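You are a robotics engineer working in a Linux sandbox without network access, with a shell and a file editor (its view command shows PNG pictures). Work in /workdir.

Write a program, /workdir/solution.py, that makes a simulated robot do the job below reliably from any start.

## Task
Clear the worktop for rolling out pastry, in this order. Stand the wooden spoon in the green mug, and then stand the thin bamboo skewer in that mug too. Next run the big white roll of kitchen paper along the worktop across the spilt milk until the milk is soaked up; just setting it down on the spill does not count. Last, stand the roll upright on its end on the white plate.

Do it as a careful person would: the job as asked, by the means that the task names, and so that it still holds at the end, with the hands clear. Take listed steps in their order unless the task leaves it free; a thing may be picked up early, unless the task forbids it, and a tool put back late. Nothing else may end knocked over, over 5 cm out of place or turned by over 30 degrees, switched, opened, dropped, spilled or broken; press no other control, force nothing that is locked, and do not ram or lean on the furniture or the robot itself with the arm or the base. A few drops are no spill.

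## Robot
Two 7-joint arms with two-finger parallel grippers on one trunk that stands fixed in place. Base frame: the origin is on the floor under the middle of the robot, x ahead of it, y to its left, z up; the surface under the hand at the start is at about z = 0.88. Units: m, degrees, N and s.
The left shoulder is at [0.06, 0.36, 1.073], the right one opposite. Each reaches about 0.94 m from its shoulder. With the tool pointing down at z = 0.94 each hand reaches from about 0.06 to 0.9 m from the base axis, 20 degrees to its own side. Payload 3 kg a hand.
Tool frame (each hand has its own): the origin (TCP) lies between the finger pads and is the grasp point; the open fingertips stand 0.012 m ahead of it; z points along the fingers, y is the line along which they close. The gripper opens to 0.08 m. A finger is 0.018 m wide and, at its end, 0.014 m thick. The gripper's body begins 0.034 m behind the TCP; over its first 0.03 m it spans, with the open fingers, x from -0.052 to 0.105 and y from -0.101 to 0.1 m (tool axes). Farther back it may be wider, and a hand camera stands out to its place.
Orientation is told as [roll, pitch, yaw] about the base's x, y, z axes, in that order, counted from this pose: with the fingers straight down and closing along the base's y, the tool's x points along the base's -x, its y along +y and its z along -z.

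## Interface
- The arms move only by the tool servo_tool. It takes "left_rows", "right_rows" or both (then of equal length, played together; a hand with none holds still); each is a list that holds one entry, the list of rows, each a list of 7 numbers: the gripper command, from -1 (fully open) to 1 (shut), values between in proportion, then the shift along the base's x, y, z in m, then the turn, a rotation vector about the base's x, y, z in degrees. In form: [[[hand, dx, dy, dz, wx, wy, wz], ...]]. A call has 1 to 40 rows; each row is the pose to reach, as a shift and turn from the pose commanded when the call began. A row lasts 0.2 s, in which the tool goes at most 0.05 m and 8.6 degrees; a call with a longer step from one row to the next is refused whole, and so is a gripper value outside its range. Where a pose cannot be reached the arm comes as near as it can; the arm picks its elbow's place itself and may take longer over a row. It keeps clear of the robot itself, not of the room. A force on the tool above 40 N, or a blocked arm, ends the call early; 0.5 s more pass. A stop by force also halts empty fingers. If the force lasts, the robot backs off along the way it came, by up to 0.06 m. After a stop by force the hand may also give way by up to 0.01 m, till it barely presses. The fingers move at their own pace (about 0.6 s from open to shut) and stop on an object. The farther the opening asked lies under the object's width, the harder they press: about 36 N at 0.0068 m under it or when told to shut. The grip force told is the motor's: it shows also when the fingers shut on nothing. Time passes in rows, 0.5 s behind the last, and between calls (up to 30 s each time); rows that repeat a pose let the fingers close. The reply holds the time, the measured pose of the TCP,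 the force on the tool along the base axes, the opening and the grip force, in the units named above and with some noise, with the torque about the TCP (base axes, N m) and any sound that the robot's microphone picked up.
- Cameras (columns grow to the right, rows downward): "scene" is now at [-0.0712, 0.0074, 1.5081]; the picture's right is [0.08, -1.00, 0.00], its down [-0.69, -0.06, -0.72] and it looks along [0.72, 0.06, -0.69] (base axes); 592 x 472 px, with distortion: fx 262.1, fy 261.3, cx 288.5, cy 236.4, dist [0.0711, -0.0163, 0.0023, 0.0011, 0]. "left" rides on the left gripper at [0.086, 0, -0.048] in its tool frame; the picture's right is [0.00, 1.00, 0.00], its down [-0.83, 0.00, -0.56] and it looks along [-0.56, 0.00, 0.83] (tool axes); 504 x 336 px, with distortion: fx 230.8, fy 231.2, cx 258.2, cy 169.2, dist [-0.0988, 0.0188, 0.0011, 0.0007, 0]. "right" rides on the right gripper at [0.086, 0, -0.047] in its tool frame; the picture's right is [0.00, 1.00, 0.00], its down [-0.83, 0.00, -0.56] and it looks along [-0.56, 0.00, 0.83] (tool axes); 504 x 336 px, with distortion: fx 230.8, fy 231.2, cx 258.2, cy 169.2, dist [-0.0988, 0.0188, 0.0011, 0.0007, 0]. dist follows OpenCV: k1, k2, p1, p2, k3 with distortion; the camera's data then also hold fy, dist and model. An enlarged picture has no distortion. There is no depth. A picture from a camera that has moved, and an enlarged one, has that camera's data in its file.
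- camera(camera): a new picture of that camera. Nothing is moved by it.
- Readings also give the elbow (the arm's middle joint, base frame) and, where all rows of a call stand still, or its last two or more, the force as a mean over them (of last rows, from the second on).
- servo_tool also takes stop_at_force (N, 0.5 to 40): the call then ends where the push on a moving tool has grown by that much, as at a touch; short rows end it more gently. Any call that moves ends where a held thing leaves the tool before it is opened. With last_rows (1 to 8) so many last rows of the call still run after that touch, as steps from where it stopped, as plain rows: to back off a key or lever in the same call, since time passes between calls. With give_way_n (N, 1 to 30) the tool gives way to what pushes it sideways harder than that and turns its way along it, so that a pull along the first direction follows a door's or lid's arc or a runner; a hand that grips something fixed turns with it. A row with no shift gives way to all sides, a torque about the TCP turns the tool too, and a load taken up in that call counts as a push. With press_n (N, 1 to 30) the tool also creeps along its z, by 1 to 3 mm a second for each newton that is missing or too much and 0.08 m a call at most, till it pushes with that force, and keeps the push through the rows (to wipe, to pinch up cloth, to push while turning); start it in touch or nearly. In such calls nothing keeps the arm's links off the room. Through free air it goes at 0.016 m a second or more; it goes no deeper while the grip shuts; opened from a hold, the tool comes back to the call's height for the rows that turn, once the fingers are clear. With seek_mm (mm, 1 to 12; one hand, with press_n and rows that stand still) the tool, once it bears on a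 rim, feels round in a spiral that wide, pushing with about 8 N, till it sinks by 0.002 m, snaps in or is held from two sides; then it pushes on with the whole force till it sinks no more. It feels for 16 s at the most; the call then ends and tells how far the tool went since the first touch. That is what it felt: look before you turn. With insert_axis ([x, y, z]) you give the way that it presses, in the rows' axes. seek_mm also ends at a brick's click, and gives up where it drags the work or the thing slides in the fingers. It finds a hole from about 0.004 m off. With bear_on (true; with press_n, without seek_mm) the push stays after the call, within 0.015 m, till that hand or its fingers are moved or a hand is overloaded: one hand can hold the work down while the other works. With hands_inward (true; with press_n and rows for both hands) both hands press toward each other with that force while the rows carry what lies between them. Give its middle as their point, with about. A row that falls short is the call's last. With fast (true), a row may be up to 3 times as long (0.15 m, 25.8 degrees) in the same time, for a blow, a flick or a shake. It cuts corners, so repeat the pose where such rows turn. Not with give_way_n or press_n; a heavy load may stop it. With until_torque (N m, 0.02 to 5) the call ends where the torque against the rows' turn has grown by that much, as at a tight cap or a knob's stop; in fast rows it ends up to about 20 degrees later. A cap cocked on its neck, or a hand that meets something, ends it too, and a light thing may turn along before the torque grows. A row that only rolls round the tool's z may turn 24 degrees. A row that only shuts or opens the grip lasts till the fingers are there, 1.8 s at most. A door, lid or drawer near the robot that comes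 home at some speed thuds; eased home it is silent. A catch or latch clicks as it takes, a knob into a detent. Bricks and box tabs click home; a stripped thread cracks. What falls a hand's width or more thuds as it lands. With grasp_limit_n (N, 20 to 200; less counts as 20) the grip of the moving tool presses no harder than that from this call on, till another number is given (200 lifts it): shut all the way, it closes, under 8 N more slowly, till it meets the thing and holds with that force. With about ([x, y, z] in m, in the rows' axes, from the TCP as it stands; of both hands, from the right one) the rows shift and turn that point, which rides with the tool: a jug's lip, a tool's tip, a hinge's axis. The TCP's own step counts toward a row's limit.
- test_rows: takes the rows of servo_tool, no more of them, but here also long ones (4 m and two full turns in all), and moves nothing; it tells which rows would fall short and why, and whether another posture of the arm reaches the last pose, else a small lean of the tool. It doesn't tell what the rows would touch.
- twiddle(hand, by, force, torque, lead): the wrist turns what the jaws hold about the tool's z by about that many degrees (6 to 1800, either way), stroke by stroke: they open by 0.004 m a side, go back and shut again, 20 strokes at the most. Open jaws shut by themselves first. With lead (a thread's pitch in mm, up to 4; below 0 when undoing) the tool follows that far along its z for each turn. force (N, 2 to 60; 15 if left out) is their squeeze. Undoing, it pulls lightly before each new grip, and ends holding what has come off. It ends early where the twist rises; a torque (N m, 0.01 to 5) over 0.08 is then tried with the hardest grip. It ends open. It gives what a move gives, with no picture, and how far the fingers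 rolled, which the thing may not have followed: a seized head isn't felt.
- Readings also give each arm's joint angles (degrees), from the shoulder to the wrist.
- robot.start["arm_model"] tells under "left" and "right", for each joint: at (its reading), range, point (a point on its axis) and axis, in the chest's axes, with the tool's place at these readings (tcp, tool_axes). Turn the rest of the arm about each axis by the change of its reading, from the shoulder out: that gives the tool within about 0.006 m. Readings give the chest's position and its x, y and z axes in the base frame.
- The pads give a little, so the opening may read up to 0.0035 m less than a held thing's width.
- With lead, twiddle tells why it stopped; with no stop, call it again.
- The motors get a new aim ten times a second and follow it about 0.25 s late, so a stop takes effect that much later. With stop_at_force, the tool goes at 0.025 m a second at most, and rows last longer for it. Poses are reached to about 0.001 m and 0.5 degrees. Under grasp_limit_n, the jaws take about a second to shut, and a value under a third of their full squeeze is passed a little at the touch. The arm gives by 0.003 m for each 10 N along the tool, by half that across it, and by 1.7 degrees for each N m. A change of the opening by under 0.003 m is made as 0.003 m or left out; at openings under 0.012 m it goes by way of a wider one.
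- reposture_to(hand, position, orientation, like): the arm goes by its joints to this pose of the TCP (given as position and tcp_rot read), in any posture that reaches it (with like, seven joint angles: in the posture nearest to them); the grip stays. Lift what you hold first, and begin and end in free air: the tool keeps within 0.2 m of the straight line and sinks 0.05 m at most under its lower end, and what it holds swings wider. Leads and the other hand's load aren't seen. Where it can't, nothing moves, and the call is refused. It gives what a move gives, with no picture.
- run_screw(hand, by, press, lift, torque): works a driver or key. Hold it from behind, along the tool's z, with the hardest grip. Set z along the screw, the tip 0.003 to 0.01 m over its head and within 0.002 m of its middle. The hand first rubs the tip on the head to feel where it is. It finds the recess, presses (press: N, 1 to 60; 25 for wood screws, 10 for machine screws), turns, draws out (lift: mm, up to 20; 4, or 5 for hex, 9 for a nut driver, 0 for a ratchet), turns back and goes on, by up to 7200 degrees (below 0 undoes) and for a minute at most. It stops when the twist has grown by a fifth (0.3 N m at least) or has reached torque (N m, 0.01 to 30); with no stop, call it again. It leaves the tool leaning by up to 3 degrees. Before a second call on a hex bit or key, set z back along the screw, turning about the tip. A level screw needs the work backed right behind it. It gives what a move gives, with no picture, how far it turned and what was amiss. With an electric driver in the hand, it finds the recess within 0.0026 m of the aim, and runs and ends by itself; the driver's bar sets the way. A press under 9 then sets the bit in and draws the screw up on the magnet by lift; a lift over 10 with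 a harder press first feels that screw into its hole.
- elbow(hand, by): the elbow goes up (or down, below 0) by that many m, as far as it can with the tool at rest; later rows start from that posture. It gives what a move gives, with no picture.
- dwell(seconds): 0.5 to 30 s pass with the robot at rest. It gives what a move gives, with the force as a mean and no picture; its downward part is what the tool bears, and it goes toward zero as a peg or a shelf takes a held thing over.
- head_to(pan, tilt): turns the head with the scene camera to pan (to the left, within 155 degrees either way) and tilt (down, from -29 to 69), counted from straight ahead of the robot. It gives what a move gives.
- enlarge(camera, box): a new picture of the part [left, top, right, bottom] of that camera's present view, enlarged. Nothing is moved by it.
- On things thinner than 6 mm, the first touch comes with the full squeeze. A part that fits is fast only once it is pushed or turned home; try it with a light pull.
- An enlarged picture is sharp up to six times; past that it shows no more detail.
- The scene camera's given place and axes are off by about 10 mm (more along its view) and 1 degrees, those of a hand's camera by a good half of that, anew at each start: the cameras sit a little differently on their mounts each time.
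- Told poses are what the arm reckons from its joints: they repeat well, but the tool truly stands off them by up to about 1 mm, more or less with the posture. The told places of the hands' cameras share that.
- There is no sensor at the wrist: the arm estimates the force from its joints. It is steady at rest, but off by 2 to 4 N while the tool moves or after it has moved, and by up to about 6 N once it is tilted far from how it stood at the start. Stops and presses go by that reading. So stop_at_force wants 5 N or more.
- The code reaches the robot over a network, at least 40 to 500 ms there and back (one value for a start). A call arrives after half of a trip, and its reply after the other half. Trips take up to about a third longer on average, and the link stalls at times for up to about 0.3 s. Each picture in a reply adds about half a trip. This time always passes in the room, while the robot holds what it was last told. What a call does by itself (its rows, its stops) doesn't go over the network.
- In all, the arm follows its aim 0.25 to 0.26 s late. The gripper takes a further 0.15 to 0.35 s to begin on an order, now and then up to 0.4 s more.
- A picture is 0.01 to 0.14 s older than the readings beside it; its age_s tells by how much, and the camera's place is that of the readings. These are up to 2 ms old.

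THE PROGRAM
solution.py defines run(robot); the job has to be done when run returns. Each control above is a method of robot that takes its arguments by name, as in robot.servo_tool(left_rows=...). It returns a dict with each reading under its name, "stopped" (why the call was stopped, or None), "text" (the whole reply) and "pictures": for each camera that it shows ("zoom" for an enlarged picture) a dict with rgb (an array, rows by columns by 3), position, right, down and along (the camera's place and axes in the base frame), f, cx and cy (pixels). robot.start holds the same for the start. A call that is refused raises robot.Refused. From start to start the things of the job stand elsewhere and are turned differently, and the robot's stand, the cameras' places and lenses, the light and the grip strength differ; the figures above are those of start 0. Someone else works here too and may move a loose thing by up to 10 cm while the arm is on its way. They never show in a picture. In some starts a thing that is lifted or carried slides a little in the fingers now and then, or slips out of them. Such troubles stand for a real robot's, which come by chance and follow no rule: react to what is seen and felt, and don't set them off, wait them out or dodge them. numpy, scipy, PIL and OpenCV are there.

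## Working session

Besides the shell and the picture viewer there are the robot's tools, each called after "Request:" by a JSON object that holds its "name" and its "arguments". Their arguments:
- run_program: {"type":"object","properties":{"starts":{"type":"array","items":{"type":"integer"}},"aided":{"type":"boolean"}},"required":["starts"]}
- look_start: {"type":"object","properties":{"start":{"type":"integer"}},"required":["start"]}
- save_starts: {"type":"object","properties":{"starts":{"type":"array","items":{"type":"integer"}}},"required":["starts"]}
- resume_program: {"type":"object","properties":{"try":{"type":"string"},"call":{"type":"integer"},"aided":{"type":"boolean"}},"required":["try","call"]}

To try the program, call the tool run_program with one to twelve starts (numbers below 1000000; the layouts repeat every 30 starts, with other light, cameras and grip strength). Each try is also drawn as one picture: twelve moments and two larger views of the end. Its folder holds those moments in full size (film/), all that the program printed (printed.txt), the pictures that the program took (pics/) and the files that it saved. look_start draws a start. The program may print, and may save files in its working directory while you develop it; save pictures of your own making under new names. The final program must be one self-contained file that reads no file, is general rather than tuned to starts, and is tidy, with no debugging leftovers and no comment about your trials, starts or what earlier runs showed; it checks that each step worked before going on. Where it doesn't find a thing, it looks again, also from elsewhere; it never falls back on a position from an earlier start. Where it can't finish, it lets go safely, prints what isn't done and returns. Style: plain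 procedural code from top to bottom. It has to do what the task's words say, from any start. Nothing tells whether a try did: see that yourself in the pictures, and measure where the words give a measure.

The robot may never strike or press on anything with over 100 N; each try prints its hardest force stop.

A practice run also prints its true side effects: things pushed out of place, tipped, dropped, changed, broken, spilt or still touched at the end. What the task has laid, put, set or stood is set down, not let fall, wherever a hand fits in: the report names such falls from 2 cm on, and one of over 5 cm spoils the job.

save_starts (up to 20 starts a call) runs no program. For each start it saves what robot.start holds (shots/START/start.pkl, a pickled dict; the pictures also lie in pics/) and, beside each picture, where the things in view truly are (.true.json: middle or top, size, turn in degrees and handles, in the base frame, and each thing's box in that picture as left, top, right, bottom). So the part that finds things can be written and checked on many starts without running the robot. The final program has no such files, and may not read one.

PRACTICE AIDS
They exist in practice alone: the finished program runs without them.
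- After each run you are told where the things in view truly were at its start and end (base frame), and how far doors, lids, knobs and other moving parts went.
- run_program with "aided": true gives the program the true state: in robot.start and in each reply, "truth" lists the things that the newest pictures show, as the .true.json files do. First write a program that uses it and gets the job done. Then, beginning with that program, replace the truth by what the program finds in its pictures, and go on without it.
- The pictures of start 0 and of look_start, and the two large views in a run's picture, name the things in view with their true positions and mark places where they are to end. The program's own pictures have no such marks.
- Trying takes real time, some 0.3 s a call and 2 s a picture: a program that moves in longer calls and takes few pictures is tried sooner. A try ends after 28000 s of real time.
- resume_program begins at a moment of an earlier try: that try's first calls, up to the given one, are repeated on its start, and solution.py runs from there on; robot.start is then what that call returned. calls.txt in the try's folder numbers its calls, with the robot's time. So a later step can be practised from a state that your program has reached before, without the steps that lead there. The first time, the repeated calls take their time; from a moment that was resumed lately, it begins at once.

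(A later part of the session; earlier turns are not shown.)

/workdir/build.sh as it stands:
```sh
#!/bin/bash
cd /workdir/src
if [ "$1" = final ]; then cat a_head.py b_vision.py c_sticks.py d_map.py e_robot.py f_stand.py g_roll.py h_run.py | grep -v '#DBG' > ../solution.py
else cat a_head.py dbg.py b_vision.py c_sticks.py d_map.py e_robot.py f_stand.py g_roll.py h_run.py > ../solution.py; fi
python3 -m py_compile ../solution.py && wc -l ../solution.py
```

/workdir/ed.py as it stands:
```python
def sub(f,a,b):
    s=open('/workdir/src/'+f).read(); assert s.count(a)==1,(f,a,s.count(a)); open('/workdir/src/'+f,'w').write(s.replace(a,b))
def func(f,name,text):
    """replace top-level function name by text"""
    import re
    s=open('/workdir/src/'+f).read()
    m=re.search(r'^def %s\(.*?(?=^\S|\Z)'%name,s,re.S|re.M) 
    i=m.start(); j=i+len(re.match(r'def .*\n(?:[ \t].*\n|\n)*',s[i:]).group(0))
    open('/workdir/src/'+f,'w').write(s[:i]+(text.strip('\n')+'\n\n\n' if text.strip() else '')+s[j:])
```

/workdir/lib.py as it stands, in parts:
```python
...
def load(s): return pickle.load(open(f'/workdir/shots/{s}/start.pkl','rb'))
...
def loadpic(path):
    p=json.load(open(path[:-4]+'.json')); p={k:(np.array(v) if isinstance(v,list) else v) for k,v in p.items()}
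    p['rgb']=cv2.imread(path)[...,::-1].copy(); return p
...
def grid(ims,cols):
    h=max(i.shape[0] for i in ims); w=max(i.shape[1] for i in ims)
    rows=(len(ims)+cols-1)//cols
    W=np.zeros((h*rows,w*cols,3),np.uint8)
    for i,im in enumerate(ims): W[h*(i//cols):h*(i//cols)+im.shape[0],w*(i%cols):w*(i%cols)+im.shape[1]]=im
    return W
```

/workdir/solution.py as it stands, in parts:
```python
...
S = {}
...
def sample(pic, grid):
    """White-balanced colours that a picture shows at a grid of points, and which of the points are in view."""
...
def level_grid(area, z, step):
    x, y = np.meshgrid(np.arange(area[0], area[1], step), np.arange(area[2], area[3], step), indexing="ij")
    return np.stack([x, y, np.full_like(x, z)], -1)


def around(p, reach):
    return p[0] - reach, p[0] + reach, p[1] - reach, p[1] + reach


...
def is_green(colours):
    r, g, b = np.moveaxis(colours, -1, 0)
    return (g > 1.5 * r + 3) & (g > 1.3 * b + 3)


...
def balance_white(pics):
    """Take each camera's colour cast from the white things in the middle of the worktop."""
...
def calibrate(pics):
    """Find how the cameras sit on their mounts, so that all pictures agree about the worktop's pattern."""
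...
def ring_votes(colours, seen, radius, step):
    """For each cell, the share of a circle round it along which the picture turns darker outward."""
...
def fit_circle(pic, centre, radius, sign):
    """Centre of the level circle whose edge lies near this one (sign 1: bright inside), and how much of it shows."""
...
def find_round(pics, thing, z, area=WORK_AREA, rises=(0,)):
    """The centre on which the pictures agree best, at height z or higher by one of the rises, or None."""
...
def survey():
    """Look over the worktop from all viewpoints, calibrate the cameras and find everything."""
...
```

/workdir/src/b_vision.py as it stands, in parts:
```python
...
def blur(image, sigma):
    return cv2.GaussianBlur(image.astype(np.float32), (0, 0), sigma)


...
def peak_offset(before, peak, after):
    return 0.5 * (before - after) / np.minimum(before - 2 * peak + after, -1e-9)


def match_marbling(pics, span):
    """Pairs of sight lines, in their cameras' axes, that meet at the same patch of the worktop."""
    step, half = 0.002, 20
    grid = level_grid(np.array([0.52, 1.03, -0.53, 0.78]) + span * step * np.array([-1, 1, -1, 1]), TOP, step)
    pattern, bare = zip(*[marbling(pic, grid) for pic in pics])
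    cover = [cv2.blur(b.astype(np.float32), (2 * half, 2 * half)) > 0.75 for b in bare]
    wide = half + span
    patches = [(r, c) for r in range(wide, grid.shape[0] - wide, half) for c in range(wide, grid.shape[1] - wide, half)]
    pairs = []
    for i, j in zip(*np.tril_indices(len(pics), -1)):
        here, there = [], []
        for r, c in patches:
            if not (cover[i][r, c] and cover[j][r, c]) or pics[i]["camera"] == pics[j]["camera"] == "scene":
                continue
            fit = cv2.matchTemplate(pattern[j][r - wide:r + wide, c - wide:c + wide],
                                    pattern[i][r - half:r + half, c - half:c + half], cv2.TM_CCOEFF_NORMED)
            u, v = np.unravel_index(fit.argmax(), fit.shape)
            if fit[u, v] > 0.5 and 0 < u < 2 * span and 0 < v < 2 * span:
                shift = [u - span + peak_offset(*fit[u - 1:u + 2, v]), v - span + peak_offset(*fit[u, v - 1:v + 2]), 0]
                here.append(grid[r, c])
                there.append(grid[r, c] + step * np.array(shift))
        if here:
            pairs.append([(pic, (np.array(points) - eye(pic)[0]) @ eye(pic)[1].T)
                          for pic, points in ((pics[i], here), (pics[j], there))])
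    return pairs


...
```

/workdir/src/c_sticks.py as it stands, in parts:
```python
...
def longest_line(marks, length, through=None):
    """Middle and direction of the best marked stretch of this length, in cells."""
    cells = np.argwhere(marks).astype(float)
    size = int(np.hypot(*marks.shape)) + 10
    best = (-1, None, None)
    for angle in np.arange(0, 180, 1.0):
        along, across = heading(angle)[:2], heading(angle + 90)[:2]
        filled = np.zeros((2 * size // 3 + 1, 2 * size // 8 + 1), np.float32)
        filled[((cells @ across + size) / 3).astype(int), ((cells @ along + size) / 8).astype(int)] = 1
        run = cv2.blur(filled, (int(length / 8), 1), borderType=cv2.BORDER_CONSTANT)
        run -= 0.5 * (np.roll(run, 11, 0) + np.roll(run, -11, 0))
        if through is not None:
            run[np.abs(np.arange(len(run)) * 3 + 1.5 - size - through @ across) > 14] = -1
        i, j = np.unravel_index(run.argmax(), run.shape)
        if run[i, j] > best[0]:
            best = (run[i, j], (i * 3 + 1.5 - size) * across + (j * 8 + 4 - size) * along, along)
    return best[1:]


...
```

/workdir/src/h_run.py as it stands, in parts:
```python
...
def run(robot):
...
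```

```bash
cd /workdir; python3 - <<'EOF'
from ed import *
sub('b_vision.py','''                shift = [u - span + peak_offset(*fit[u - 1:u + 2, v]), v - span + peak_offset(*fit[u, v - 1:v + 2]), 0]
                here.append(grid[r, c])
                there.append(grid[r, c] + step * np.array(shift))
''','''                cells = [u - span + peak_offset(*fit[u - 1:u + 2, v]), v - span + peak_offset(*fit[u, v - 1:v + 2]), 0]
                here.append(grid[r, c])
                there.append(grid[r, c] + step * np.array(cells))
''')
sub('c_sticks.py','''        run = cv2.blur(filled, (int(length / 8), 1), borderType=cv2.BORDER_CONSTANT)
        run -= 0.5 * (np.roll(run, 11, 0) + np.roll(run, -11, 0))
        if through is not None:
            run[np.abs(np.arange(len(run)) * 3 + 1.5 - size - through @ across) > 14] = -1
        i, j = np.unravel_index(run.argmax(), run.shape)
        if run[i, j] > best[0]:
            best = (run[i, j], (i * 3 + 1.5 - size) * across + (j * 8 + 4 - size) * along, along)
''','''        score = cv2.blur(filled, (int(length / 8), 1), borderType=cv2.BORDER_CONSTANT)
        score -= 0.5 * (np.roll(score, 11, 0) + np.roll(score, -11, 0))
        if through is not None:
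            score[np.abs(np.arange(len(score)) * 3 + 1.5 - size - through @ across) > 14] = -1
        i, j = np.unravel_index(score.argmax(), score.shape)
        if score[i, j] > best[0]:
            best = (score[i, j], (i * 3 + 1.5 - size) * across + (j * 8 + 4 - size) * along, along)
''')
sub('c_sticks.py','best = (-1, None, None)','best = (-np.inf, None, None)')
EOF
./build.sh
```

```text
1282 ../solution.py
```

Request:
{"name": "run_program", "arguments": {"starts": [125,126,127,128,129,130,131,132,133,134,135,136]}}

```text
start 125: the program ran to its end; ended at 961 s after 667 calls; force stops 0; side effects: none; picture: runs/021_start125/film.png
truly, at the start (base frame, m): wooden spoon middle [0.693, 0.371, 0.888], turned 93.0 degrees; mug middle [0.883, 0.032, 0.927], turned 5.0 degrees; bamboo skewer middle [0.599, 0.507, 0.882], turned -82.0 degrees; kitchen roll middle [0.663, -0.071, 0.995], turned -150.0 degrees; side plate middle [0.662, -0.292, 0.89], turned -8.0 degrees
truly, at the end (base frame, m): wooden spoon middle [0.667, 0.417, 0.888], turned 88.0 degrees; mug middle [0.883, 0.032, 0.927], turned 5.0 degrees; bamboo skewer middle [0.599, 0.507, 0.882], turned -82.0 degrees; kitchen roll middle [0.663, -0.071, 0.995], turned -150.0 degrees; side plate middle [0.662, -0.292, 0.89], turned -8.0 degrees; oven glove middle [0.656, -0.569, 0.894], turned -86.0 degrees; whisk middle [0.835, 0.56, 0.907], turned -87.0 degrees
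truly, parts that move: baking cupboard drawer slides from 0 (shut) to 475 (open) mm: 0 at the start, 0 to 0 on the way, 0 at the end
Not done: stand the spoon in the mug; stand the skewer in the mug; soak up the milk; stand the roll on the plate

start 126: the program ran to its end; ended at 276 s after 160 calls; force stops 0; side effects: none; picture: runs/021_start126/film.png
truly, at the start (base frame, m): wooden spoon middle [0.629, 0.568, 0.888], turned 96.0 degrees; mug middle [0.817, 0.107, 0.927], turned 75.0 degrees; bamboo skewer middle [0.56, 0.278, 0.882], turned 94.0 degrees; kitchen roll middle [0.644, -0.062, 0.995], turned 47.0 degrees; side plate middle [0.69, -0.3, 0.89], turned -90.0 degrees
truly, at the end (base frame, m): wooden spoon middle [0.841, 0.047, 1.012], turned 122.0 degrees; mug middle [0.817, 0.107, 0.927], turned 75.0 degrees; bamboo skewer middle [0.819, 0.059, 0.977], turned 146.0 degrees; kitchen roll middle [0.69, -0.301, 1.001], turned 45.0 degrees; side plate middle [0.69, -0.3, 0.89], turned -90.0 degrees; oven glove middle [0.656, -0.569, 0.894], turned -86.0 degrees; whisk middle [0.835, 0.56, 0.907], turned -87.0 degrees
truly, parts that move: baking cupboard drawer slides from 0 (shut) to 475 (open) mm: 0 at the start, 0 to 0 on the way, 0 at the end; top tool cabinet drawer slides from 0 (shut) to 475 (open) mm: 0 at the start, 0 to 0 on the way, 0 at the end; oven door turns from 0 (shut) to 88 (open) degrees: -0 at the start, -0 to -0 on the way, -0 at the end
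The job is done.

start 127: the program ran to its end; ended at 365 s after 206 calls; force stops 0; side effects: none; picture: runs/021_start127/film.png
truly, at the start (base frame, m): wooden spoon middle [0.693, 0.414, 0.888], turned -88.0 degrees; mug middle [0.978, 0.366, 0.927], turned -41.0 degrees; bamboo skewer middle [0.587, 0.25, 0.882], turned -97.0 degrees; kitchen roll middle [0.679, -0.105, 0.995], turned -169.0 degrees; side plate middle [0.69, -0.3, 0.89], turned -90.0 degrees
truly, at the end (base frame, m): wooden spoon middle [1.004, 0.344, 1.012], turned 140.0 degrees; mug middle [0.978, 0.366, 0.927], turned -41.0 degrees; bamboo skewer middle [0.979, 0.347, 0.977], turned -21.0 degrees; kitchen roll middle [0.689, -0.3, 1.001], turned -170.0 degrees; side plate middle [0.69, -0.3, 0.89], turned -90.0 degrees; oven glove middle [0.656, -0.569, 0.894], turned -86.0 degrees; whisk middle [0.835, 0.56, 0.907], turned -87.0 degrees
truly, parts that move: baking cupboard drawer slides from 0 (shut) to 475 (open) mm: 0 at the start, 0 to 0 on the way, 0 at the end; top tool cabinet drawer slides from 0 (shut) to 475 (open) mm: 0 at the start, 0 to 0 on the way, 0 at the end; oven door turns from 0 (shut) to 88 (open) degrees: -0 at the start, -0 to -0 on the way, -0 at the end
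The job is done.

start 128: the program ran to its end; ended at 406 s after 240 calls; force stops 0; side effects: none; picture: runs/021_start128/film.png
truly, at the start (base frame, m): wooden spoon middle [0.701, 0.517, 0.888], turned 87.0 degrees; mug middle [0.821, 0.104, 0.927], turned 176.0 degrees; bamboo skewer middle [0.624, 0.261, 0.882], turned 34.0 degrees; kitchen roll middle [0.713, -0.09, 0.995], turned 28.0 degrees; side plate middle [0.69, -0.3, 0.89], turned -90.0 degrees
truly, at the end (base frame, m): wooden spoon middle [0.868, 0.06, 1.012], turned 123.0 degrees; mug middle [0.821, 0.104, 0.927], turned 176.0 degrees; bamboo skewer middle [0.841, 0.07, 0.974], turned 130.0 degrees; kitchen roll middle [0.69, -0.302, 1.001], turned 23.0 degrees; side plate middle [0.69, -0.3, 0.89], turned -90.0 degrees; oven glove middle [0.657, -0.569, 0.894], turned -86.0 degrees; whisk middle [0.835, 0.56, 0.907], turned -87.0 degrees
truly, parts that move: baking cupboard drawer slides from 0 (shut) to 475 (open) mm: 0 at the start, 0 to 0 on the way, 0 at the end; top tool cabinet drawer slides from 0 (shut) to 475 (open) mm: 0 at the start, 0 to 0 on the way, 0 at the end; kitchen scale tare button slides from 0 (shut) to 2 (open) mm: -0 at the start, -0 to -0 on the way, -0 at the end; second tool cabinet drawer slides from 0 (shut) to 475 (open) mm: 0 at the start, 0 to 0 on the way, 0 at the end; oven door turns from 0 (shut) to 88 (open) degrees: -0 at the start, -0 to -0 on the way, -0 at the end
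The job is done.

start 129: the program ran to its end; ended at 341 s after 189 calls; force stops 0; side effects: none; picture: runs/021_start129/film.png
truly, at the start (base frame, m): wooden spoon middle [0.726, 0.387, 0.888], turned -86.0 degrees; mug middle [0.84, 0.152, 0.927], turned -90.0 degrees; bamboo skewer middle [0.673, 0.503, 0.882], turned 89.0 degrees; kitchen roll middle [0.737, -0.081, 0.995], turned -99.0 degrees; side plate middle [0.69, -0.3, 0.89], turned -90.0 degrees; teaspoon middle [0.85, 0.31, 0.887], turned -82.0 degrees
truly, at the end (base frame, m): wooden spoon middle [0.868, 0.127, 1.012], turned 125.0 degrees; mug middle [0.84, 0.152, 0.927], turned -90.0 degrees; bamboo skewer middle [0.848, 0.137, 0.979], turned 153.0 degrees; kitchen roll middle [0.69, -0.3, 1.001], turned -99.0 degrees; side plate middle [0.69, -0.3, 0.89], turned -90.0 degrees; oven glove middle [0.656, -0.569, 0.894], turned -86.0 degrees; whisk middle [0.835, 0.56, 0.907], turned -87.0 degrees
truly, parts that move: baking cupboard drawer slides from 0 (shut) to 475 (open) mm: 0 at the start, 0 to 0 on the way, 0 at the end; top tool cabinet drawer slides from 0 (shut) to 475 (open) mm: 0 at the start, 0 to 0 on the way, 0 at the end; oven door turns from 0 (shut) to 88 (open) degrees: -0 at the start, -0 to -0 on the way, -0 at the end
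The job is done.

start 130: the program ran to its end; ended at 262 s after 163 calls; force stops 0; side effects: none; picture: runs/021_start130/film.png
truly, at the start (base frame, m): wooden spoon middle [0.672, 0.357, 0.888], turned -64.0 degrees; mug middle [0.84, 0.102, 0.927], turned -90.0 degrees; bamboo skewer middle [0.665, 0.154, 0.882], turned 24.0 degrees; kitchen roll middle [0.71, -0.125, 0.995], turned 20.0 degrees; side plate middle [0.69, -0.35, 0.89], turned -90.0 degrees
truly, at the end (base frame, m): wooden spoon middle [0.868, 0.076, 1.012], turned 122.0 degrees; mug middle [0.84, 0.102, 0.927], turned -90.0 degrees; bamboo skewer middle [0.845, 0.087, 0.977], turned 144.0 degrees; kitchen roll middle [0.692, -0.35, 1.001], turned 21.0 degrees; side plate middle [0.69, -0.35, 0.89], turned -90.0 degrees; whisk middle [0.835, 0.51, 0.907], turned -87.0 degrees
truly, parts that move: baking cupboard drawer slides from 0 (shut) to 475 (open) mm: 0 at the start, 0 to 0 on the way, 0 at the end; top tool cabinet drawer slides from 0 (shut) to 475 (open) mm: 0 at the start, 0 to 0 on the way, 0 at the end; oven door turns from 0 (shut) to 88 (open) degrees: -0 at the start, -0 to -0 on the way, -0 at the end
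The job is done.

start 131: the program ran to its end; ended at 372 s after 216 calls; force stops 0; side effects: none; picture: runs/021_start131/film.png
truly, at the start (base frame, m): wooden spoon middle [0.661, 0.372, 0.888], turned -101.0 degrees; mug middle [0.789, 0.015, 0.927], turned -121.0 degrees; bamboo skewer middle [0.661, 0.195, 0.882], turned -2.0 degrees; kitchen roll middle [0.692, -0.133, 0.995], turned 92.0 degrees; side plate middle [0.594, -0.323, 0.89], turned -174.0 degrees
truly, at the end (base frame, m): wooden spoon middle [0.819, -0.017, 1.012], turned 116.0 degrees; mug middle [0.789, 0.015, 0.927], turned -121.0 degrees; bamboo skewer middle [0.799, -0.003, 0.977], turned 135.0 degrees; kitchen roll middle [0.594, -0.324, 1.001], turned 95.0 degrees; side plate middle [0.594, -0.323, 0.89], turned -174.0 degrees; whisk middle [0.785, 0.51, 0.907], turned -87.0 degrees; oven door middle [0.997, -0.512, 1.023], turned to -0.0 degrees (shut 0.0, open 88.0); teaspoon middle [0.8, 0.26, 0.887], turned -82.0 degrees
truly, parts that move: oven door turns from 0 (shut) to 88 (open) degrees: -0 at the start, -0 to -0 on the way, -0 at the end; baking cupboard drawer slides from 0 (shut) to 475 (open) mm: 0 at the start, 0 to 0 on the way, 0 at the end; top tool cabinet drawer slides from 0 (shut) to 475 (open) mm: 0 at the start, 0 to 0 on the way, 0 at the end; second tool cabinet drawer slides from 0 (shut) to 475 (open) mm: 0 at the start, 0 to 0 on the way, 0 at the end
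The job is done.

start 132: the program ran to its end; ended at 280 s after 158 calls; force stops 0; side effects: none; picture: runs/021_start132/film.png
truly, at the start (base frame, m): wooden spoon middle [0.649, 0.471, 0.888], turned 87.0 degrees; mug middle [0.783, 0.176, 0.927], turned -65.0 degrees; bamboo skewer middle [0.537, 0.37, 0.882], turned 87.0 degrees; kitchen roll middle [0.607, -0.048, 0.995], turned 148.0 degrees; side plate middle [0.578, -0.243, 0.89], turned -177.0 degrees; teaspoon middle [0.8, 0.36, 0.887], turned -82.0 degrees
truly, at the end (base frame, m): wooden spoon middle [0.811, 0.154, 1.013], turned 129.0 degrees; mug middle [0.783, 0.176, 0.927], turned -65.0 degrees; bamboo skewer middle [0.767, 0.168, 0.987], turned 130.0 degrees; kitchen roll middle [0.577, -0.244, 1.001], turned 147.0 degrees; side plate middle [0.578, -0.243, 0.89], turned -177.0 degrees; oven glove middle [0.606, -0.519, 0.894], turned -86.0 degrees; teaspoon middle [0.8, 0.36, 0.887], turned -82.0 degrees; oven door middle [0.997, -0.412, 1.023], turned to -0.0 degrees (shut 0.0, open 88.0); whisk middle [0.785, 0.61, 0.907], turned -87.0 degrees
truly, parts that move: oven door turns from 0 (shut) to 88 (open) degrees: -0 at the start, -0 to -0 on the way, -0 at the end; baking cupboard drawer slides from 0 (shut) to 475 (open) mm: 0 at the start, 0 to 0 on the way, 0 at the end
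The job is done.

start 133: the program ran to its end; ended at 320 s after 188 calls; force stops 0; side effects: none; picture: runs/021_start133/film.png
truly, at the start (base frame, m): wooden spoon middle [0.713, 0.438, 0.888], turned -89.0 degrees; mug middle [0.817, 0.102, 0.927], turned -172.0 degrees; bamboo skewer middle [0.629, 0.343, 0.882], turned -79.0 degrees; kitchen roll middle [0.612, -0.09, 0.995], turned -84.0 degrees; side plate middle [0.69, -0.3, 0.89], turned -90.0 degrees
truly, at the end (base frame, m): wooden spoon middle [0.862, 0.061, 1.012], turned 121.0 degrees; mug middle [0.817, 0.102, 0.927], turned -172.0 degrees; bamboo skewer middle [0.845, 0.071, 0.982], turned -26.0 degrees; kitchen roll middle [0.691, -0.301, 1.001], turned -83.0 degrees; side plate middle [0.69, -0.3, 0.89], turned -90.0 degrees; oven glove middle [0.656, -0.569, 0.894], turned -86.0 degrees; whisk middle [0.835, 0.56, 0.907], turned -87.0 degrees
truly, parts that move: baking cupboard drawer slides from 0 (shut) to 475 (open) mm: 0 at the start, 0 to 0 on the way, 0 at the end; top tool cabinet drawer slides from 0 (shut) to 475 (open) mm: 0 at the start, 0 to 0 on the way, 0 at the end; oven door turns from 0 (shut) to 88 (open) degrees: -0 at the start, -0 to -0 on the way, -0 at the end
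The job is done.

start 134: the program ran to its end; ended at 298 s after 175 calls; force stops 0; side effects: none; picture: runs/021_start134/film.png
truly, at the start (base frame, m): wooden spoon middle [0.75, 0.42, 0.888], turned -90.0 degrees; mug middle [0.826, 0.09, 0.927], turned 107.0 degrees; bamboo skewer middle [0.658, 0.448, 0.882], turned 83.0 degrees; kitchen roll middle [0.689, -0.065, 0.995], turned 83.0 degrees; side plate middle [0.69, -0.3, 0.89], turned -90.0 degrees
truly, at the end (base frame, m): wooden spoon middle [0.857, 0.029, 1.012], turned 120.0 degrees; mug middle [0.826, 0.09, 0.927], turned 107.0 degrees; bamboo skewer middle [0.837, 0.039, 0.979], turned 148.0 degrees; kitchen roll middle [0.688, -0.297, 1.001], turned 85.0 degrees; side plate middle [0.69, -0.3, 0.89], turned -90.0 degrees; oven glove middle [0.656, -0.569, 0.894], turned -86.0 degrees; whisk middle [0.835, 0.56, 0.907], turned -87.0 degrees
truly, parts that move: baking cupboard drawer slides from 0 (shut) to 475 (open) mm: 0 at the start, 0 to 0 on the way, 0 at the end; top tool cabinet drawer slides from 0 (shut) to 475 (open) mm: 0 at the start, 0 to 0 on the way, 0 at the end; oven door turns from 0 (shut) to 88 (open) degrees: -0 at the start, -0 to -0 on the way, -0 at the end
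The job is done.

start 135: the program ran to its end; ended at 298 s after 166 calls; force stops 0; side effects: none; picture: runs/021_start135/film.png
truly, at the start (base frame, m): wooden spoon middle [0.679, 0.53, 0.888], turned 87.0 degrees; mug middle [0.792, 0.164, 0.927], turned -77.0 degrees; bamboo skewer middle [0.594, 0.553, 0.882], turned 68.0 degrees; kitchen roll middle [0.626, -0.047, 0.995], turned -162.0 degrees; side plate middle [0.64, -0.25, 0.89], turned -90.0 degrees
truly, at the end (base frame, m): wooden spoon middle [0.816, 0.139, 1.012], turned 125.0 degrees; mug middle [0.792, 0.164, 0.927], turned -77.0 degrees; bamboo skewer middle [0.815, 0.16, 0.98], turned 94.0 degrees; kitchen roll middle [0.64, -0.251, 1.001], turned -164.0 degrees; side plate middle [0.64, -0.25, 0.89], turned -90.0 degrees; oven glove middle [0.606, -0.519, 0.894], turned -86.0 degrees; teaspoon middle [0.8, 0.36, 0.887], turned -82.0 degrees; oven door middle [0.997, -0.412, 1.023], turned to -0.0 degrees (shut 0.0, open 88.0); whisk middle [0.785, 0.61, 0.907], turned -87.0 degrees
truly, parts that move: oven door turns from 0 (shut) to 88 (open) degrees: -0 at the start, -0 to -0 on the way, -0 at the end; baking cupboard drawer slides from 0 (shut) to 475 (open) mm: 0 at the start, 0 to 0 on the way, 0 at the end
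The job is done.

start 136: the program ran to its end; ended at 340 s after 206 calls; force stops 0; side effects: none; picture: runs/021_start136/film.png
truly, at the start (base frame, m): wooden spoon middle [0.781, 0.328, 0.888], turned 85.0 degrees; mug middle [0.876, 0.077, 0.927], turned -57.0 degrees; bamboo skewer middle [0.643, 0.321, 0.882], turned -87.0 degrees; kitchen roll middle [0.69, -0.13, 0.995], turned 139.0 degrees; side plate middle [0.745, -0.338, 0.89], turned -1.0 degrees
truly, at the end (base frame, m): wooden spoon middle [0.892, 0.047, 1.012], turned 119.0 degrees; mug middle [0.876, 0.077, 0.927], turned -57.0 degrees; bamboo skewer middle [0.868, 0.058, 0.975], turned -48.0 degrees; kitchen roll middle [0.746, -0.338, 1.001], turned 140.0 degrees; side plate middle [0.745, -0.338, 0.89], turned -1.0 degrees
truly, parts that move: baking cupboard drawer slides from 0 (shut) to 475 (open) mm: 0 at the start, 0 to 0 on the way, 0 at the end; oven door turns from 0 (shut) to 88 (open) degrees: -0 at the start, -0 to -0 on the way, -0 at the end
The job is done.
```

```bash
cd /workdir; ./sm 021 9 | cut -c1-420; cat lg; ./lg 021 125 55 215 | cut -c1-200 | head -60
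```

```text
== 125: 105.8 locate mug None None|117.4 locate mug None None|129.2 locate mug None None|134.5 attempt spoon True False|183.7 DROP|183.7 attempt spoon False False|218.0 DROP|218.0 attempt spoon False False|267.4 locate mug None None|
== 126: 167.7 sk [-0.0778 0.1055 0.2166]|238.2 milk 0 unseen 0|273.1 sk [-0.0625 -0.0042 0.2453]|
== 127: 151.5 DROP|151.5 attempt skewer False False|185.9 DROP|185.9 attempt skewer False False|249.9 sk [-0.0003 0.101 0.1782]|280.3 locate mug None None|319.9 milk 0 unseen 0|359.4 sk [-0.0184 -0. 0.0882]|359.4 stands skewer None|
== 128: 69.2 low look None (np.float64(0.22399999999999992),0)|159.9 DROP|159.9 attempt skewer True False|198.2 DROP|198.2 attempt skewer False False|258.2 sk [-0.0217 0.3948 0.9638]|325.9 milk 4 unseen 0|368.7 milk 0 unseen 0|403.2 sk [-0.1159 -0.0225 0.4023]|
== 129: 178.3 sk [-0.0339 0.0009 0.2833]|253.1 milk 3 unseen 0|297.4 milk 0 unseen 0|335.7 sk [-0.1904 -0. 0.3855]|
== 130: 161.2 sk [-0. 0.1143 0.2392]|225.2 milk 0 unseen 0|259.4 sk [-0.002 -0.0003 0.0984]|259.4 stands skewer None|
== 131: 75.5 DROP|75.5 attempt spoon False False|104.3 DROP|104.3 attempt spoon False False|259.9 sk [-0. 0.0106 0.2401]|334.5 milk 0 unseen 0|369.1 sk [-0.0006 -0.0002 0.1346]|
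== 132: 171.7 sk [-0.3791 0.6913 0.9751]|239.7 milk 0 unseen 0|275.6 sk [-0.3233 0.7301 0.997 ]|
== 133: 143.2 DROP|143.2 attempt skewer False False|214.2 sk [0. 0.1072 0.1077]|282.4 milk 0 unseen 0|317.1 sk [-0.313 -0.0011 0.5469]|
== 134: 176.4 sk [-0.0847 0.1337 0.3147]|250.7 milk 2 unseen 0|250.7 milk 2 unseen 0|293.0 sk [-0.0731 -0.0011 0.315 ]|
== 135: 188.5 sk [0.0067 0.1294 0.4136]|256.5 milk 0 unseen 0|293.1 sk [-0.0168 -0.0005 0.4295]|
== 136: 69.9 low look None (np.float64(0.22399999999999992),0)|183.8 sk [-0. 0.2248 0.415 ]|258.6 milk 12 unseen 0|299.7 milk 0 unseen 0|336.1 sk [-0.0044 -0.0012 0.0885]|336.1 stands skewer None|
#!/bin/bash
# lg RUN START from to [all]
f=runs/$1_start$2/log.txt
awk -v a=${3:-0} -v b=${4:-9999} '$1>=a && $1<=b' $f | sed -e 's/; the commanded pose[^;]*\(heard\|$\)/ \1/' -e 's/the force on the tool changed by as much as was asked/FORCE/' -e 's/hand out of reach, approached as far as the arm can/OOR/' -e 's/, /,/g' -e 's/  */ /g' -e 's/array//g' | if [ -z "$5" ]; then grep -E -v '^[0-9.]+ [lr] \[.*\] ?$' ; else cat; fi | cut -c1-210
62.2 lying spoon [[0.7006 0.2275 0.887 ] [0.6854 0.5251 0.887 ]]
67.7 low look [[0.6562 0.3233 0.887 ] [0.6703 0.0256 0.887 ]] (np.float64(0.22399999999999992),0)
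70.0 lying spoon [[0.6649 0.1304 0.887 ] [0.6595 0.4283 0.887 ]]
74.6 lying spoon [[0.6656 0.1355 0.887 ] [0.6534 0.4332 0.887 ]]
80.2 low look [[0.665 0.1294 0.887 ] [0.6541 0.4272 0.887 ]] (np.float64(0.22399999999999992),0)
84.6 l [0.6626,0.2095,0.8929] [0.0,0.2,92.4] F [-0.3,0.8,0.2] op 0.0264 0.2 q [4,26,10,111,-6,43,110] stopped in row 9 (left hand): FORCE 
96.0 locate mug [0.8668 0.0304 0.975 ] 0.2
96.0 held spoon (([-0.2174, 0. , 0.0275]),([ 0.9956,-0. ,-0.094 ]))
100.9 locate mug [0.867 0.0303 0.975 ] 0.2
100.9 held spoon (([-0.2177, 0. , 0.0269]),([ 0.9962, 0. ,-0.0866]))
105.8 locate mug None None
110.9 held spoon (([-0.2175, 0. , 0.0262]),([ 0.9963,-0. ,-0.0858]))
112.7 locate mug [0.867 0.0302 0.975 ] 0.1
112.7 held spoon (([-0.2185, 0. , 0.0268]),([ 0.9963,-0. ,-0.0863]))
117.4 locate mug None None
122.7 held spoon (([-0.2185, 0. , 0.0262]),([ 0.9963,-0. ,-0.0858]))
124.3 locate mug [0.8669 0.03 0.975 ] 0.2
124.3 held spoon (([-0.2185, 0. , 0.0265]),([ 0.9963,-0. ,-0.0859]))
129.2 locate mug None None
134.5 held spoon (([-0.218 , 0. , 0.0264]),([ 0.9964,-0. ,-0.0853]))
134.5 attempt spoon True False
160.4 lying spoon [[0.667 0.2746 0.887 ] [0.6719 0.5726 0.887 ]]
169.3 lying spoon [[0.6687 0.2831 0.887 ] [0.6668 0.5811 0.887 ]]
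174.9 low look [[0.6677 0.276 0.887 ] [0.6669 0.574 0.887 ]] (np.float64(0.22399999999999992),0)
179.3 l [0.6679,0.3571,0.8929] [0.1,-0.1,90.5] F [-0.7,0.2,2.1] op 0.0264 0.1 q [-2,24,3,114,-2,42,92] stopped in row 9 (left hand): FORCE 
183.7 l [0.6678,0.3568,1.005] [-0.4,-0.1,90.5] F [-0.6,1.6,-1.0] op 0.0 22.9 q [-2,14,3,111,-1,55,91] stopped in row 4 (left hand): the held thing left the tool 
183.7 attempt spoon False False
194.6 lying spoon [[0.6679 0.2761 0.887 ] [0.6704 0.574 0.887 ]]
203.6 lying spoon [[0.6692 0.2805 0.887 ] [0.6652 0.5785 0.887 ]]
209.2 low look [[0.6687 0.2746 0.887 ] [0.6654 0.5726 0.887 ]] (np.float64(0.22399999999999992),0)
213.7 l [0.6687,0.3548,0.8929] [0.0,0.0,91.0] F [1.0,0.3,0.7] op 0.026 0.0 q [2,24,-2,114,1,42,91] stopped in row 9 (left hand): FORCE 
```

View /workdir/runs/021_start125/film.png

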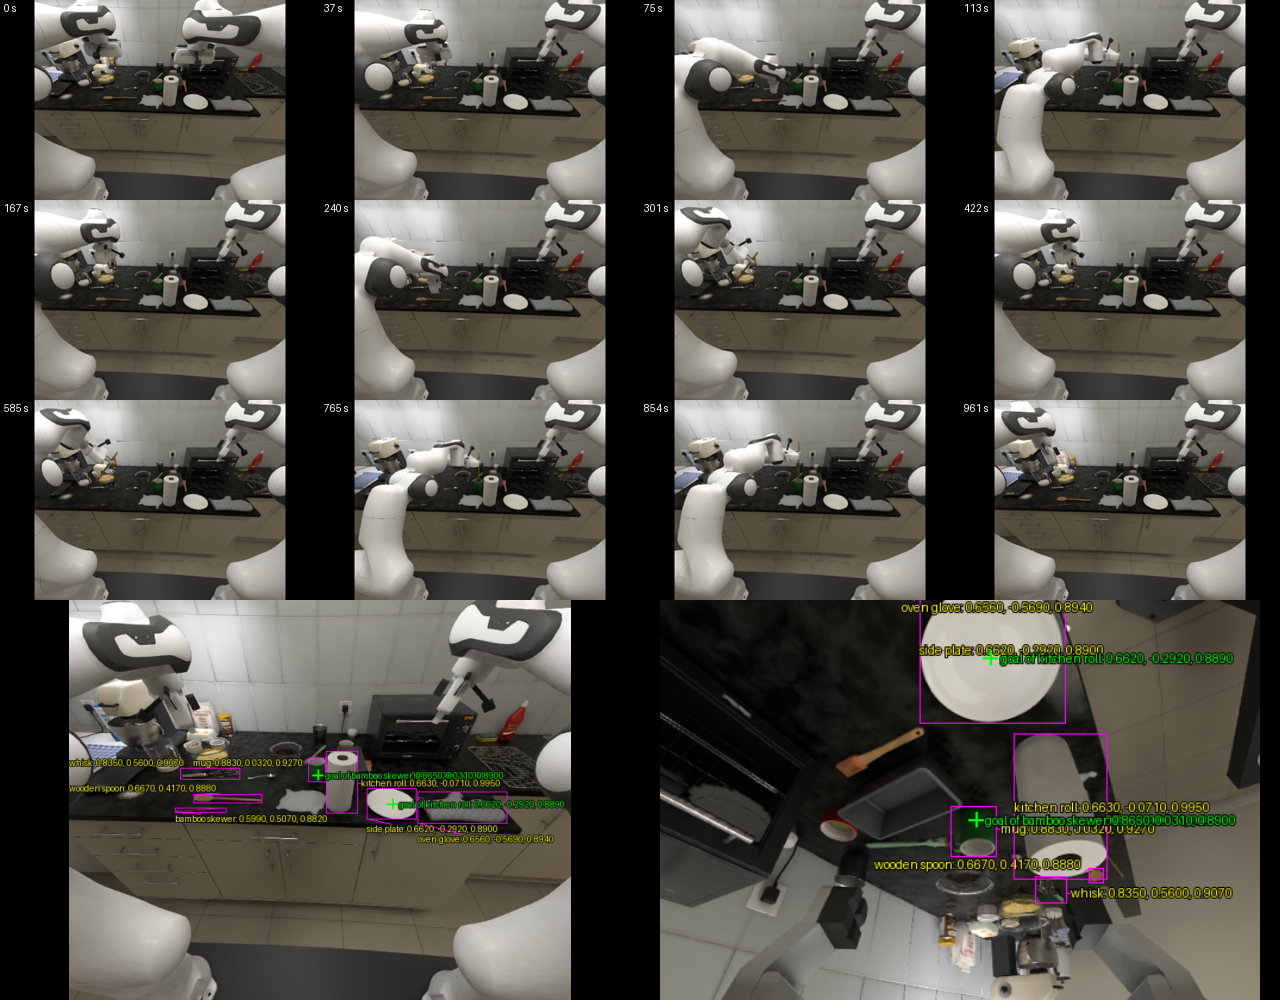

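```bash
cd /workdir; cat dev/zoomat.py; cat mont.py | head -30; grep -n "enlarge\|camera" runs/021_start125/calls.txt | awk -F'[ ,]+' '1' | sed -n 20,34p | cut -c1-160; grep -h "locate.*None" runs/0{15,16,19,20,21}_start*/log.txt | wc -l; grep -l "locate.*None" runs/0{15,16,19,20,21}_start*/log.txt; ls runs/021_start125/pics | head -60 | tr '\n' ' '
```

```text
import sys,glob,cv2
sys.path.insert(0,'/workdir')
from lib import grid
ims=[]
for a in sys.argv[2:]:
    run,s,t=a.split(':'); d=f'/workdir/runs/{run}_start{s}'; t=float(t)
    calls=[l.split() for l in open(d+'/calls.txt')]; calls=[(float(c[1]),c[3]) for c in calls if len(c)>3 and c[0].isdigit()]
    zooms=sorted(glob.glob(d+'/pics/*_zoom.png')); idx=[i for i,c in enumerate(calls) if c[1]=='enlarge']
    i=next(i for i,c in enumerate(calls) if c[0]>=t-0.051 and c[1]=='enlarge')
    im=cv2.imread(zooms[idx.index(i)]); cv2.putText(im,a,(3,14),0,.5,(0,255,255),1); ims.append(im)
cv2.imwrite('/tmp/m.png',grid(ims,int(sys.argv[1])))
import sys,glob,cv2,numpy as np
from lib import grid
d=sys.argv[1]; cols=int(sys.argv[2]); W=int(sys.argv[3]); ims=[]
for n in sys.argv[4:]:
    for f in sorted(glob.glob(f'{d}/pics/{n}*.png') or glob.glob(f'{d}/{n}*.png')):
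        im=cv2.imread(f); s=min(W/im.shape[1],W*.8/im.shape[0]); im=cv2.resize(im,None,fx=s,fy=s,interpolation=cv2.INTER_AREA); cv2.putText(im,f.split('/')[-1][:-4],(3,14),0,.5,(0,255,255),1); ims.append(im)
cv2.imwrite('/tmp/m.png',grid(ims,cols))
41:41 80.2 s camera
48:48 96.2 s enlarge
49:49 96.3 s camera
50:50 96.5 s enlarge
52:52 101.0 s enlarge
53:53 101.2 s camera
54:54 101.4 s enlarge
57:57 105.9 s enlarge
58:58 106.1 s camera
59:59 106.3 s enlarge
60:60 106.5 s enlarge
61:61 106.7 s camera
62:62 106.8 s camera
64:64 111.2 s enlarge
66:66 112.8 s enlarge
26
runs/016_start97/log.txt
runs/021_start125/log.txt
runs/021_start127/log.txt
000_left.json 000_left.png 000_right.json 000_right.png 000_scene.json 000_scene.png 001_zoom.json 001_zoom.png 002_zoom.json 002_zoom.png 004_right.json 004_right.png 007_right.json 007_right.png 011_right.json 011_right.png 014_right.json 014_right.png 016_right.json 016_right.png 018_left.json 018_left.png 021_left.json 021_left.png 025_left.json 025_left.png 028_left.json 028_left.png 030_left.json 030_left.png 036_left.json 036_left.png 037_zoom.json 037_zoom.png 041_left.json 041_left.png 043_left.json 043_left.png 044_zoom.json 044_zoom.png 047_left.json 047_left.png 048_zoom.json 048_zoom.png 052_left.json 052_left.png 061_zoom.json 061_zoom.png 062_right.json 062_right.png 063_zoom.json 063_zoom.png 065_zoom.json 065_zoom.png 066_right.json 066_right.png 068_zoom.json 068_zoom.png 071_zoom.json 071_zoom.png 
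```

```bash
cd /workdir; ls runs/021_start125/pics | grep png | sed -n 26,40p | tr '\n' ' '; cat runs/021_start125/pics/071_zoom.json | head -c 600; echo; grep "locate.*None" runs/016_start97/log.txt runs/021_start127/log.txt; python3 mont.py runs/021_start125 3 440 065_zoom 066_right 071_zoom 072_right 073_zoom 074_zoom; sed -n 1,40p lib.py; ls dev
```

```text
063_zoom.png 065_zoom.png 066_right.png 068_zoom.png 071_zoom.png 072_right.png 073_zoom.png 074_zoom.png 075_left.png 077_right.png 079_zoom.png 082_zoom.png 083_right.png 084_zoom.png 087_zoom.png {"position": [-0.0678, 0.005, 1.5141], "right": [0.0511, -0.9987, 0.0], "down": [-0.646, -0.0331, -0.7626], "along": [0.7616, 0.039, -0.6469], "f": 1414.6, "cx": 277.0, "cy": 494.7, "age_s": 0.12}
runs/016_start97/log.txt:228.0 locate mug None None
runs/021_start127/log.txt:280.3 locate mug None None
import numpy as np, cv2, pickle, json
def project(p,P):
    P=np.asarray(P,float); d=P-p['position']
    z=d@p['along']; x=d@p['right']/z; y=d@p['down']/z
    if 'dist' in p and p['dist'] is not None:
        k1,k2,p1,p2,k3=p['dist']; r2=x*x+y*y; s=1+k1*r2+k2*r2**2+k3*r2**3
        x,y=x*s+2*p1*x*y+p2*(r2+2*x*x), y*s+p1*(r2+2*y*y)+2*p2*x*y
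    return np.stack([p['cx']+p['f']*x,p['cy']+p.get('fy',p['f'])*y],-1)
def top(p,x0=.45,x1=1.15,y0=-.55,y1=.8,res=.002,z=.88):
    xs=np.arange(x1,x0,-res); ys=np.arange(y1,y0,-res)
    X,Y=np.meshgrid(xs,ys,indexing='ij')
    uv=project(p,np.stack([X,Y,np.full_like(X,z)],-1)).astype(np.float32)
    return cv2.remap(p['rgb'],uv[...,0],uv[...,1],cv2.INTER_LINEAR)
def load(s): return pickle.load(open(f'/workdir/shots/{s}/start.pkl','rb'))
def truth(s):
    T={}
    for c in ('scene','left','right'):
        for t in json.load(open(f'/workdir/shots/{s}/pics/000_{c}.true.json'))['things']: T[t['name']]=t
    return T
def loadpic(path):
    p=json.load(open(path[:-4]+'.json')); p={k:(np.array(v) if isinstance(v,list) else v) for k,v in p.items()}
    p['rgb']=cv2.imread(path)[...,::-1].copy(); return p
def save(n,im): cv2.imwrite(n,im[...,::-1])
def grid(ims,cols):
    h=max(i.shape[0] for i in ims); w=max(i.shape[1] for i in ims)
    rows=(len(ims)+cols-1)//cols
    W=np.zeros((h*rows,w*cols,3),np.uint8)
    for i,im in enumerate(ims): W[h*(i//cols):h*(i//cols)+im.shape[0],w*(i%cols):w*(i%cols)+im.shape[1]]=im
    return W
cal.pkl
cal0.py
col.py
held.pkl
mkheld.py
rolldrop.py
t1.py
t10.py
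t11.py
t12.py
t13.py
t14.py
t15.py
t2.py
t3.py
t4.py
t5.py
t6.py
t7.py
t8.py
t9.py
vt.py
zoomat.py
```

View /tmp/m.png

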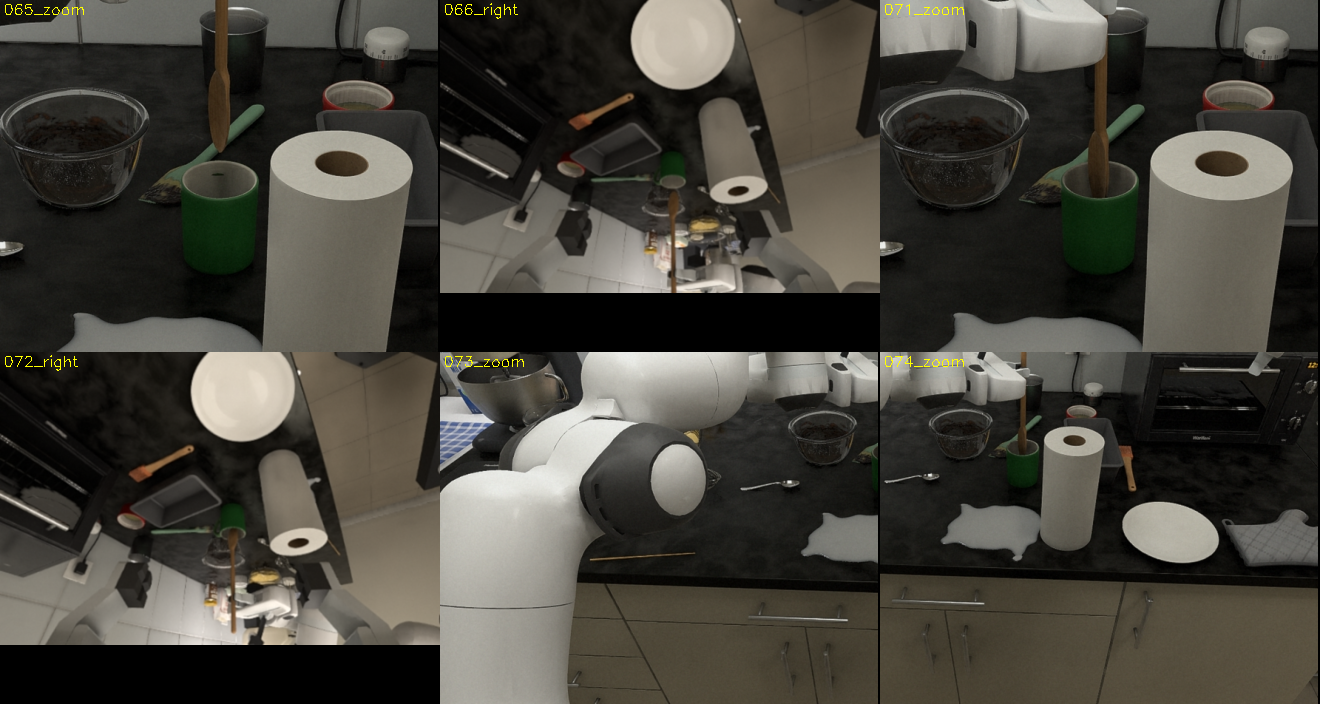

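```bash
cd /workdir; cat > dev/t16.py <<'EOF'
import sys,glob,pickle,numpy as np
sys.path.insert(0,'/workdir')
import solution as X
from lib import loadpic
from solution import S
def setup(d):
    pics=pickle.load(open(d+'/survey.pkl','rb'))
    S.clear(); S.update(mount={c:np.zeros(6) for c in X.CAMERAS},tint={c:np.ones(3,np.float32) for c in X.CAMERAS})
    X.balance_white(pics); X.calibrate(pics)
    return pics
def pic(d,n,pics):
    f=glob.glob(f'{d}/pics/{n}*.png')[0]; p=loadpic(f); cam=f.split('_')[-1][:-4]
    p['camera']='scene' if cam=='zoom' else cam
    if cam=='zoom': p['dark']=pics[0]['dark']
    return p
if __name__=='__main__':
    d='/workdir/runs/021_start125'; pics=setup(d)
    mug=X.find_round(pics,'mug',X.MUG_RIM); print(mug)
    for n in ('061','062','065','066','071','072','074','075'):
        p=pic(d,n,pics); area=X.around(mug,0.22); step=.002
        grid=X.level_grid(area,X.MUG_RIM,step); c,seen=X.sample(p,grid)
        rv=X.ring_votes(c,seen,X.MUG_RADIUS,step); g=np.clip(X.blur(X.is_green(c)&seen,15)/.015,0,1)
        b=np.unravel_index((rv*g).argmax(),rv.shape)
        print(n,p['camera'],'votes',round(float(rv[b]),2),round(float(g[b]),2),grid[b],X.fit_circle(p,grid[b],X.MUG_RADIUS,1))
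EOF
python3 dev/t16.py
```

```text
[0.867  0.0303 0.975 ]
061 scene votes 0.86 1.0 [0.867  0.0303 0.975 ] (array([0.8669, 0.0302, 0.975 ]), np.float64(1.0))
062 right votes 0.91 1.0 [0.867  0.0303 0.975 ] (array([0.8667, 0.0308, 0.975 ]), np.float64(0.6666666666666666))
065 scene votes 0.77 1.0 [0.867  0.0303 0.975 ] (array([0.8671, 0.03  , 0.975 ]), np.float64(0.8472222222222222))
066 right votes 0.89 1.0 [0.867  0.0303 0.975 ] (array([0.8667, 0.0307, 0.975 ]), np.float64(0.5416666666666666))
071 scene votes 0.44 1.0 [0.857  0.1003 0.975 ] (array([0.8581, 0.1025, 0.975 ]), np.float64(0.25))
072 right votes 0.49 1.0 [0.865  0.0283 0.975 ] (array([0.8658, 0.0289, 0.975 ]), np.float64(0.3888888888888889))
074 scene votes 0.4 1.0 [0.859  0.1003 0.975 ] (array([0.8588, 0.102 , 0.975 ]), np.float64(0.1527777777777778))
075 left votes 0.22 0.03 [1.029  0.0603 0.975 ] (array([1.0268, 0.0619, 0.975 ]), np.float64(0.05555555555555555))
```

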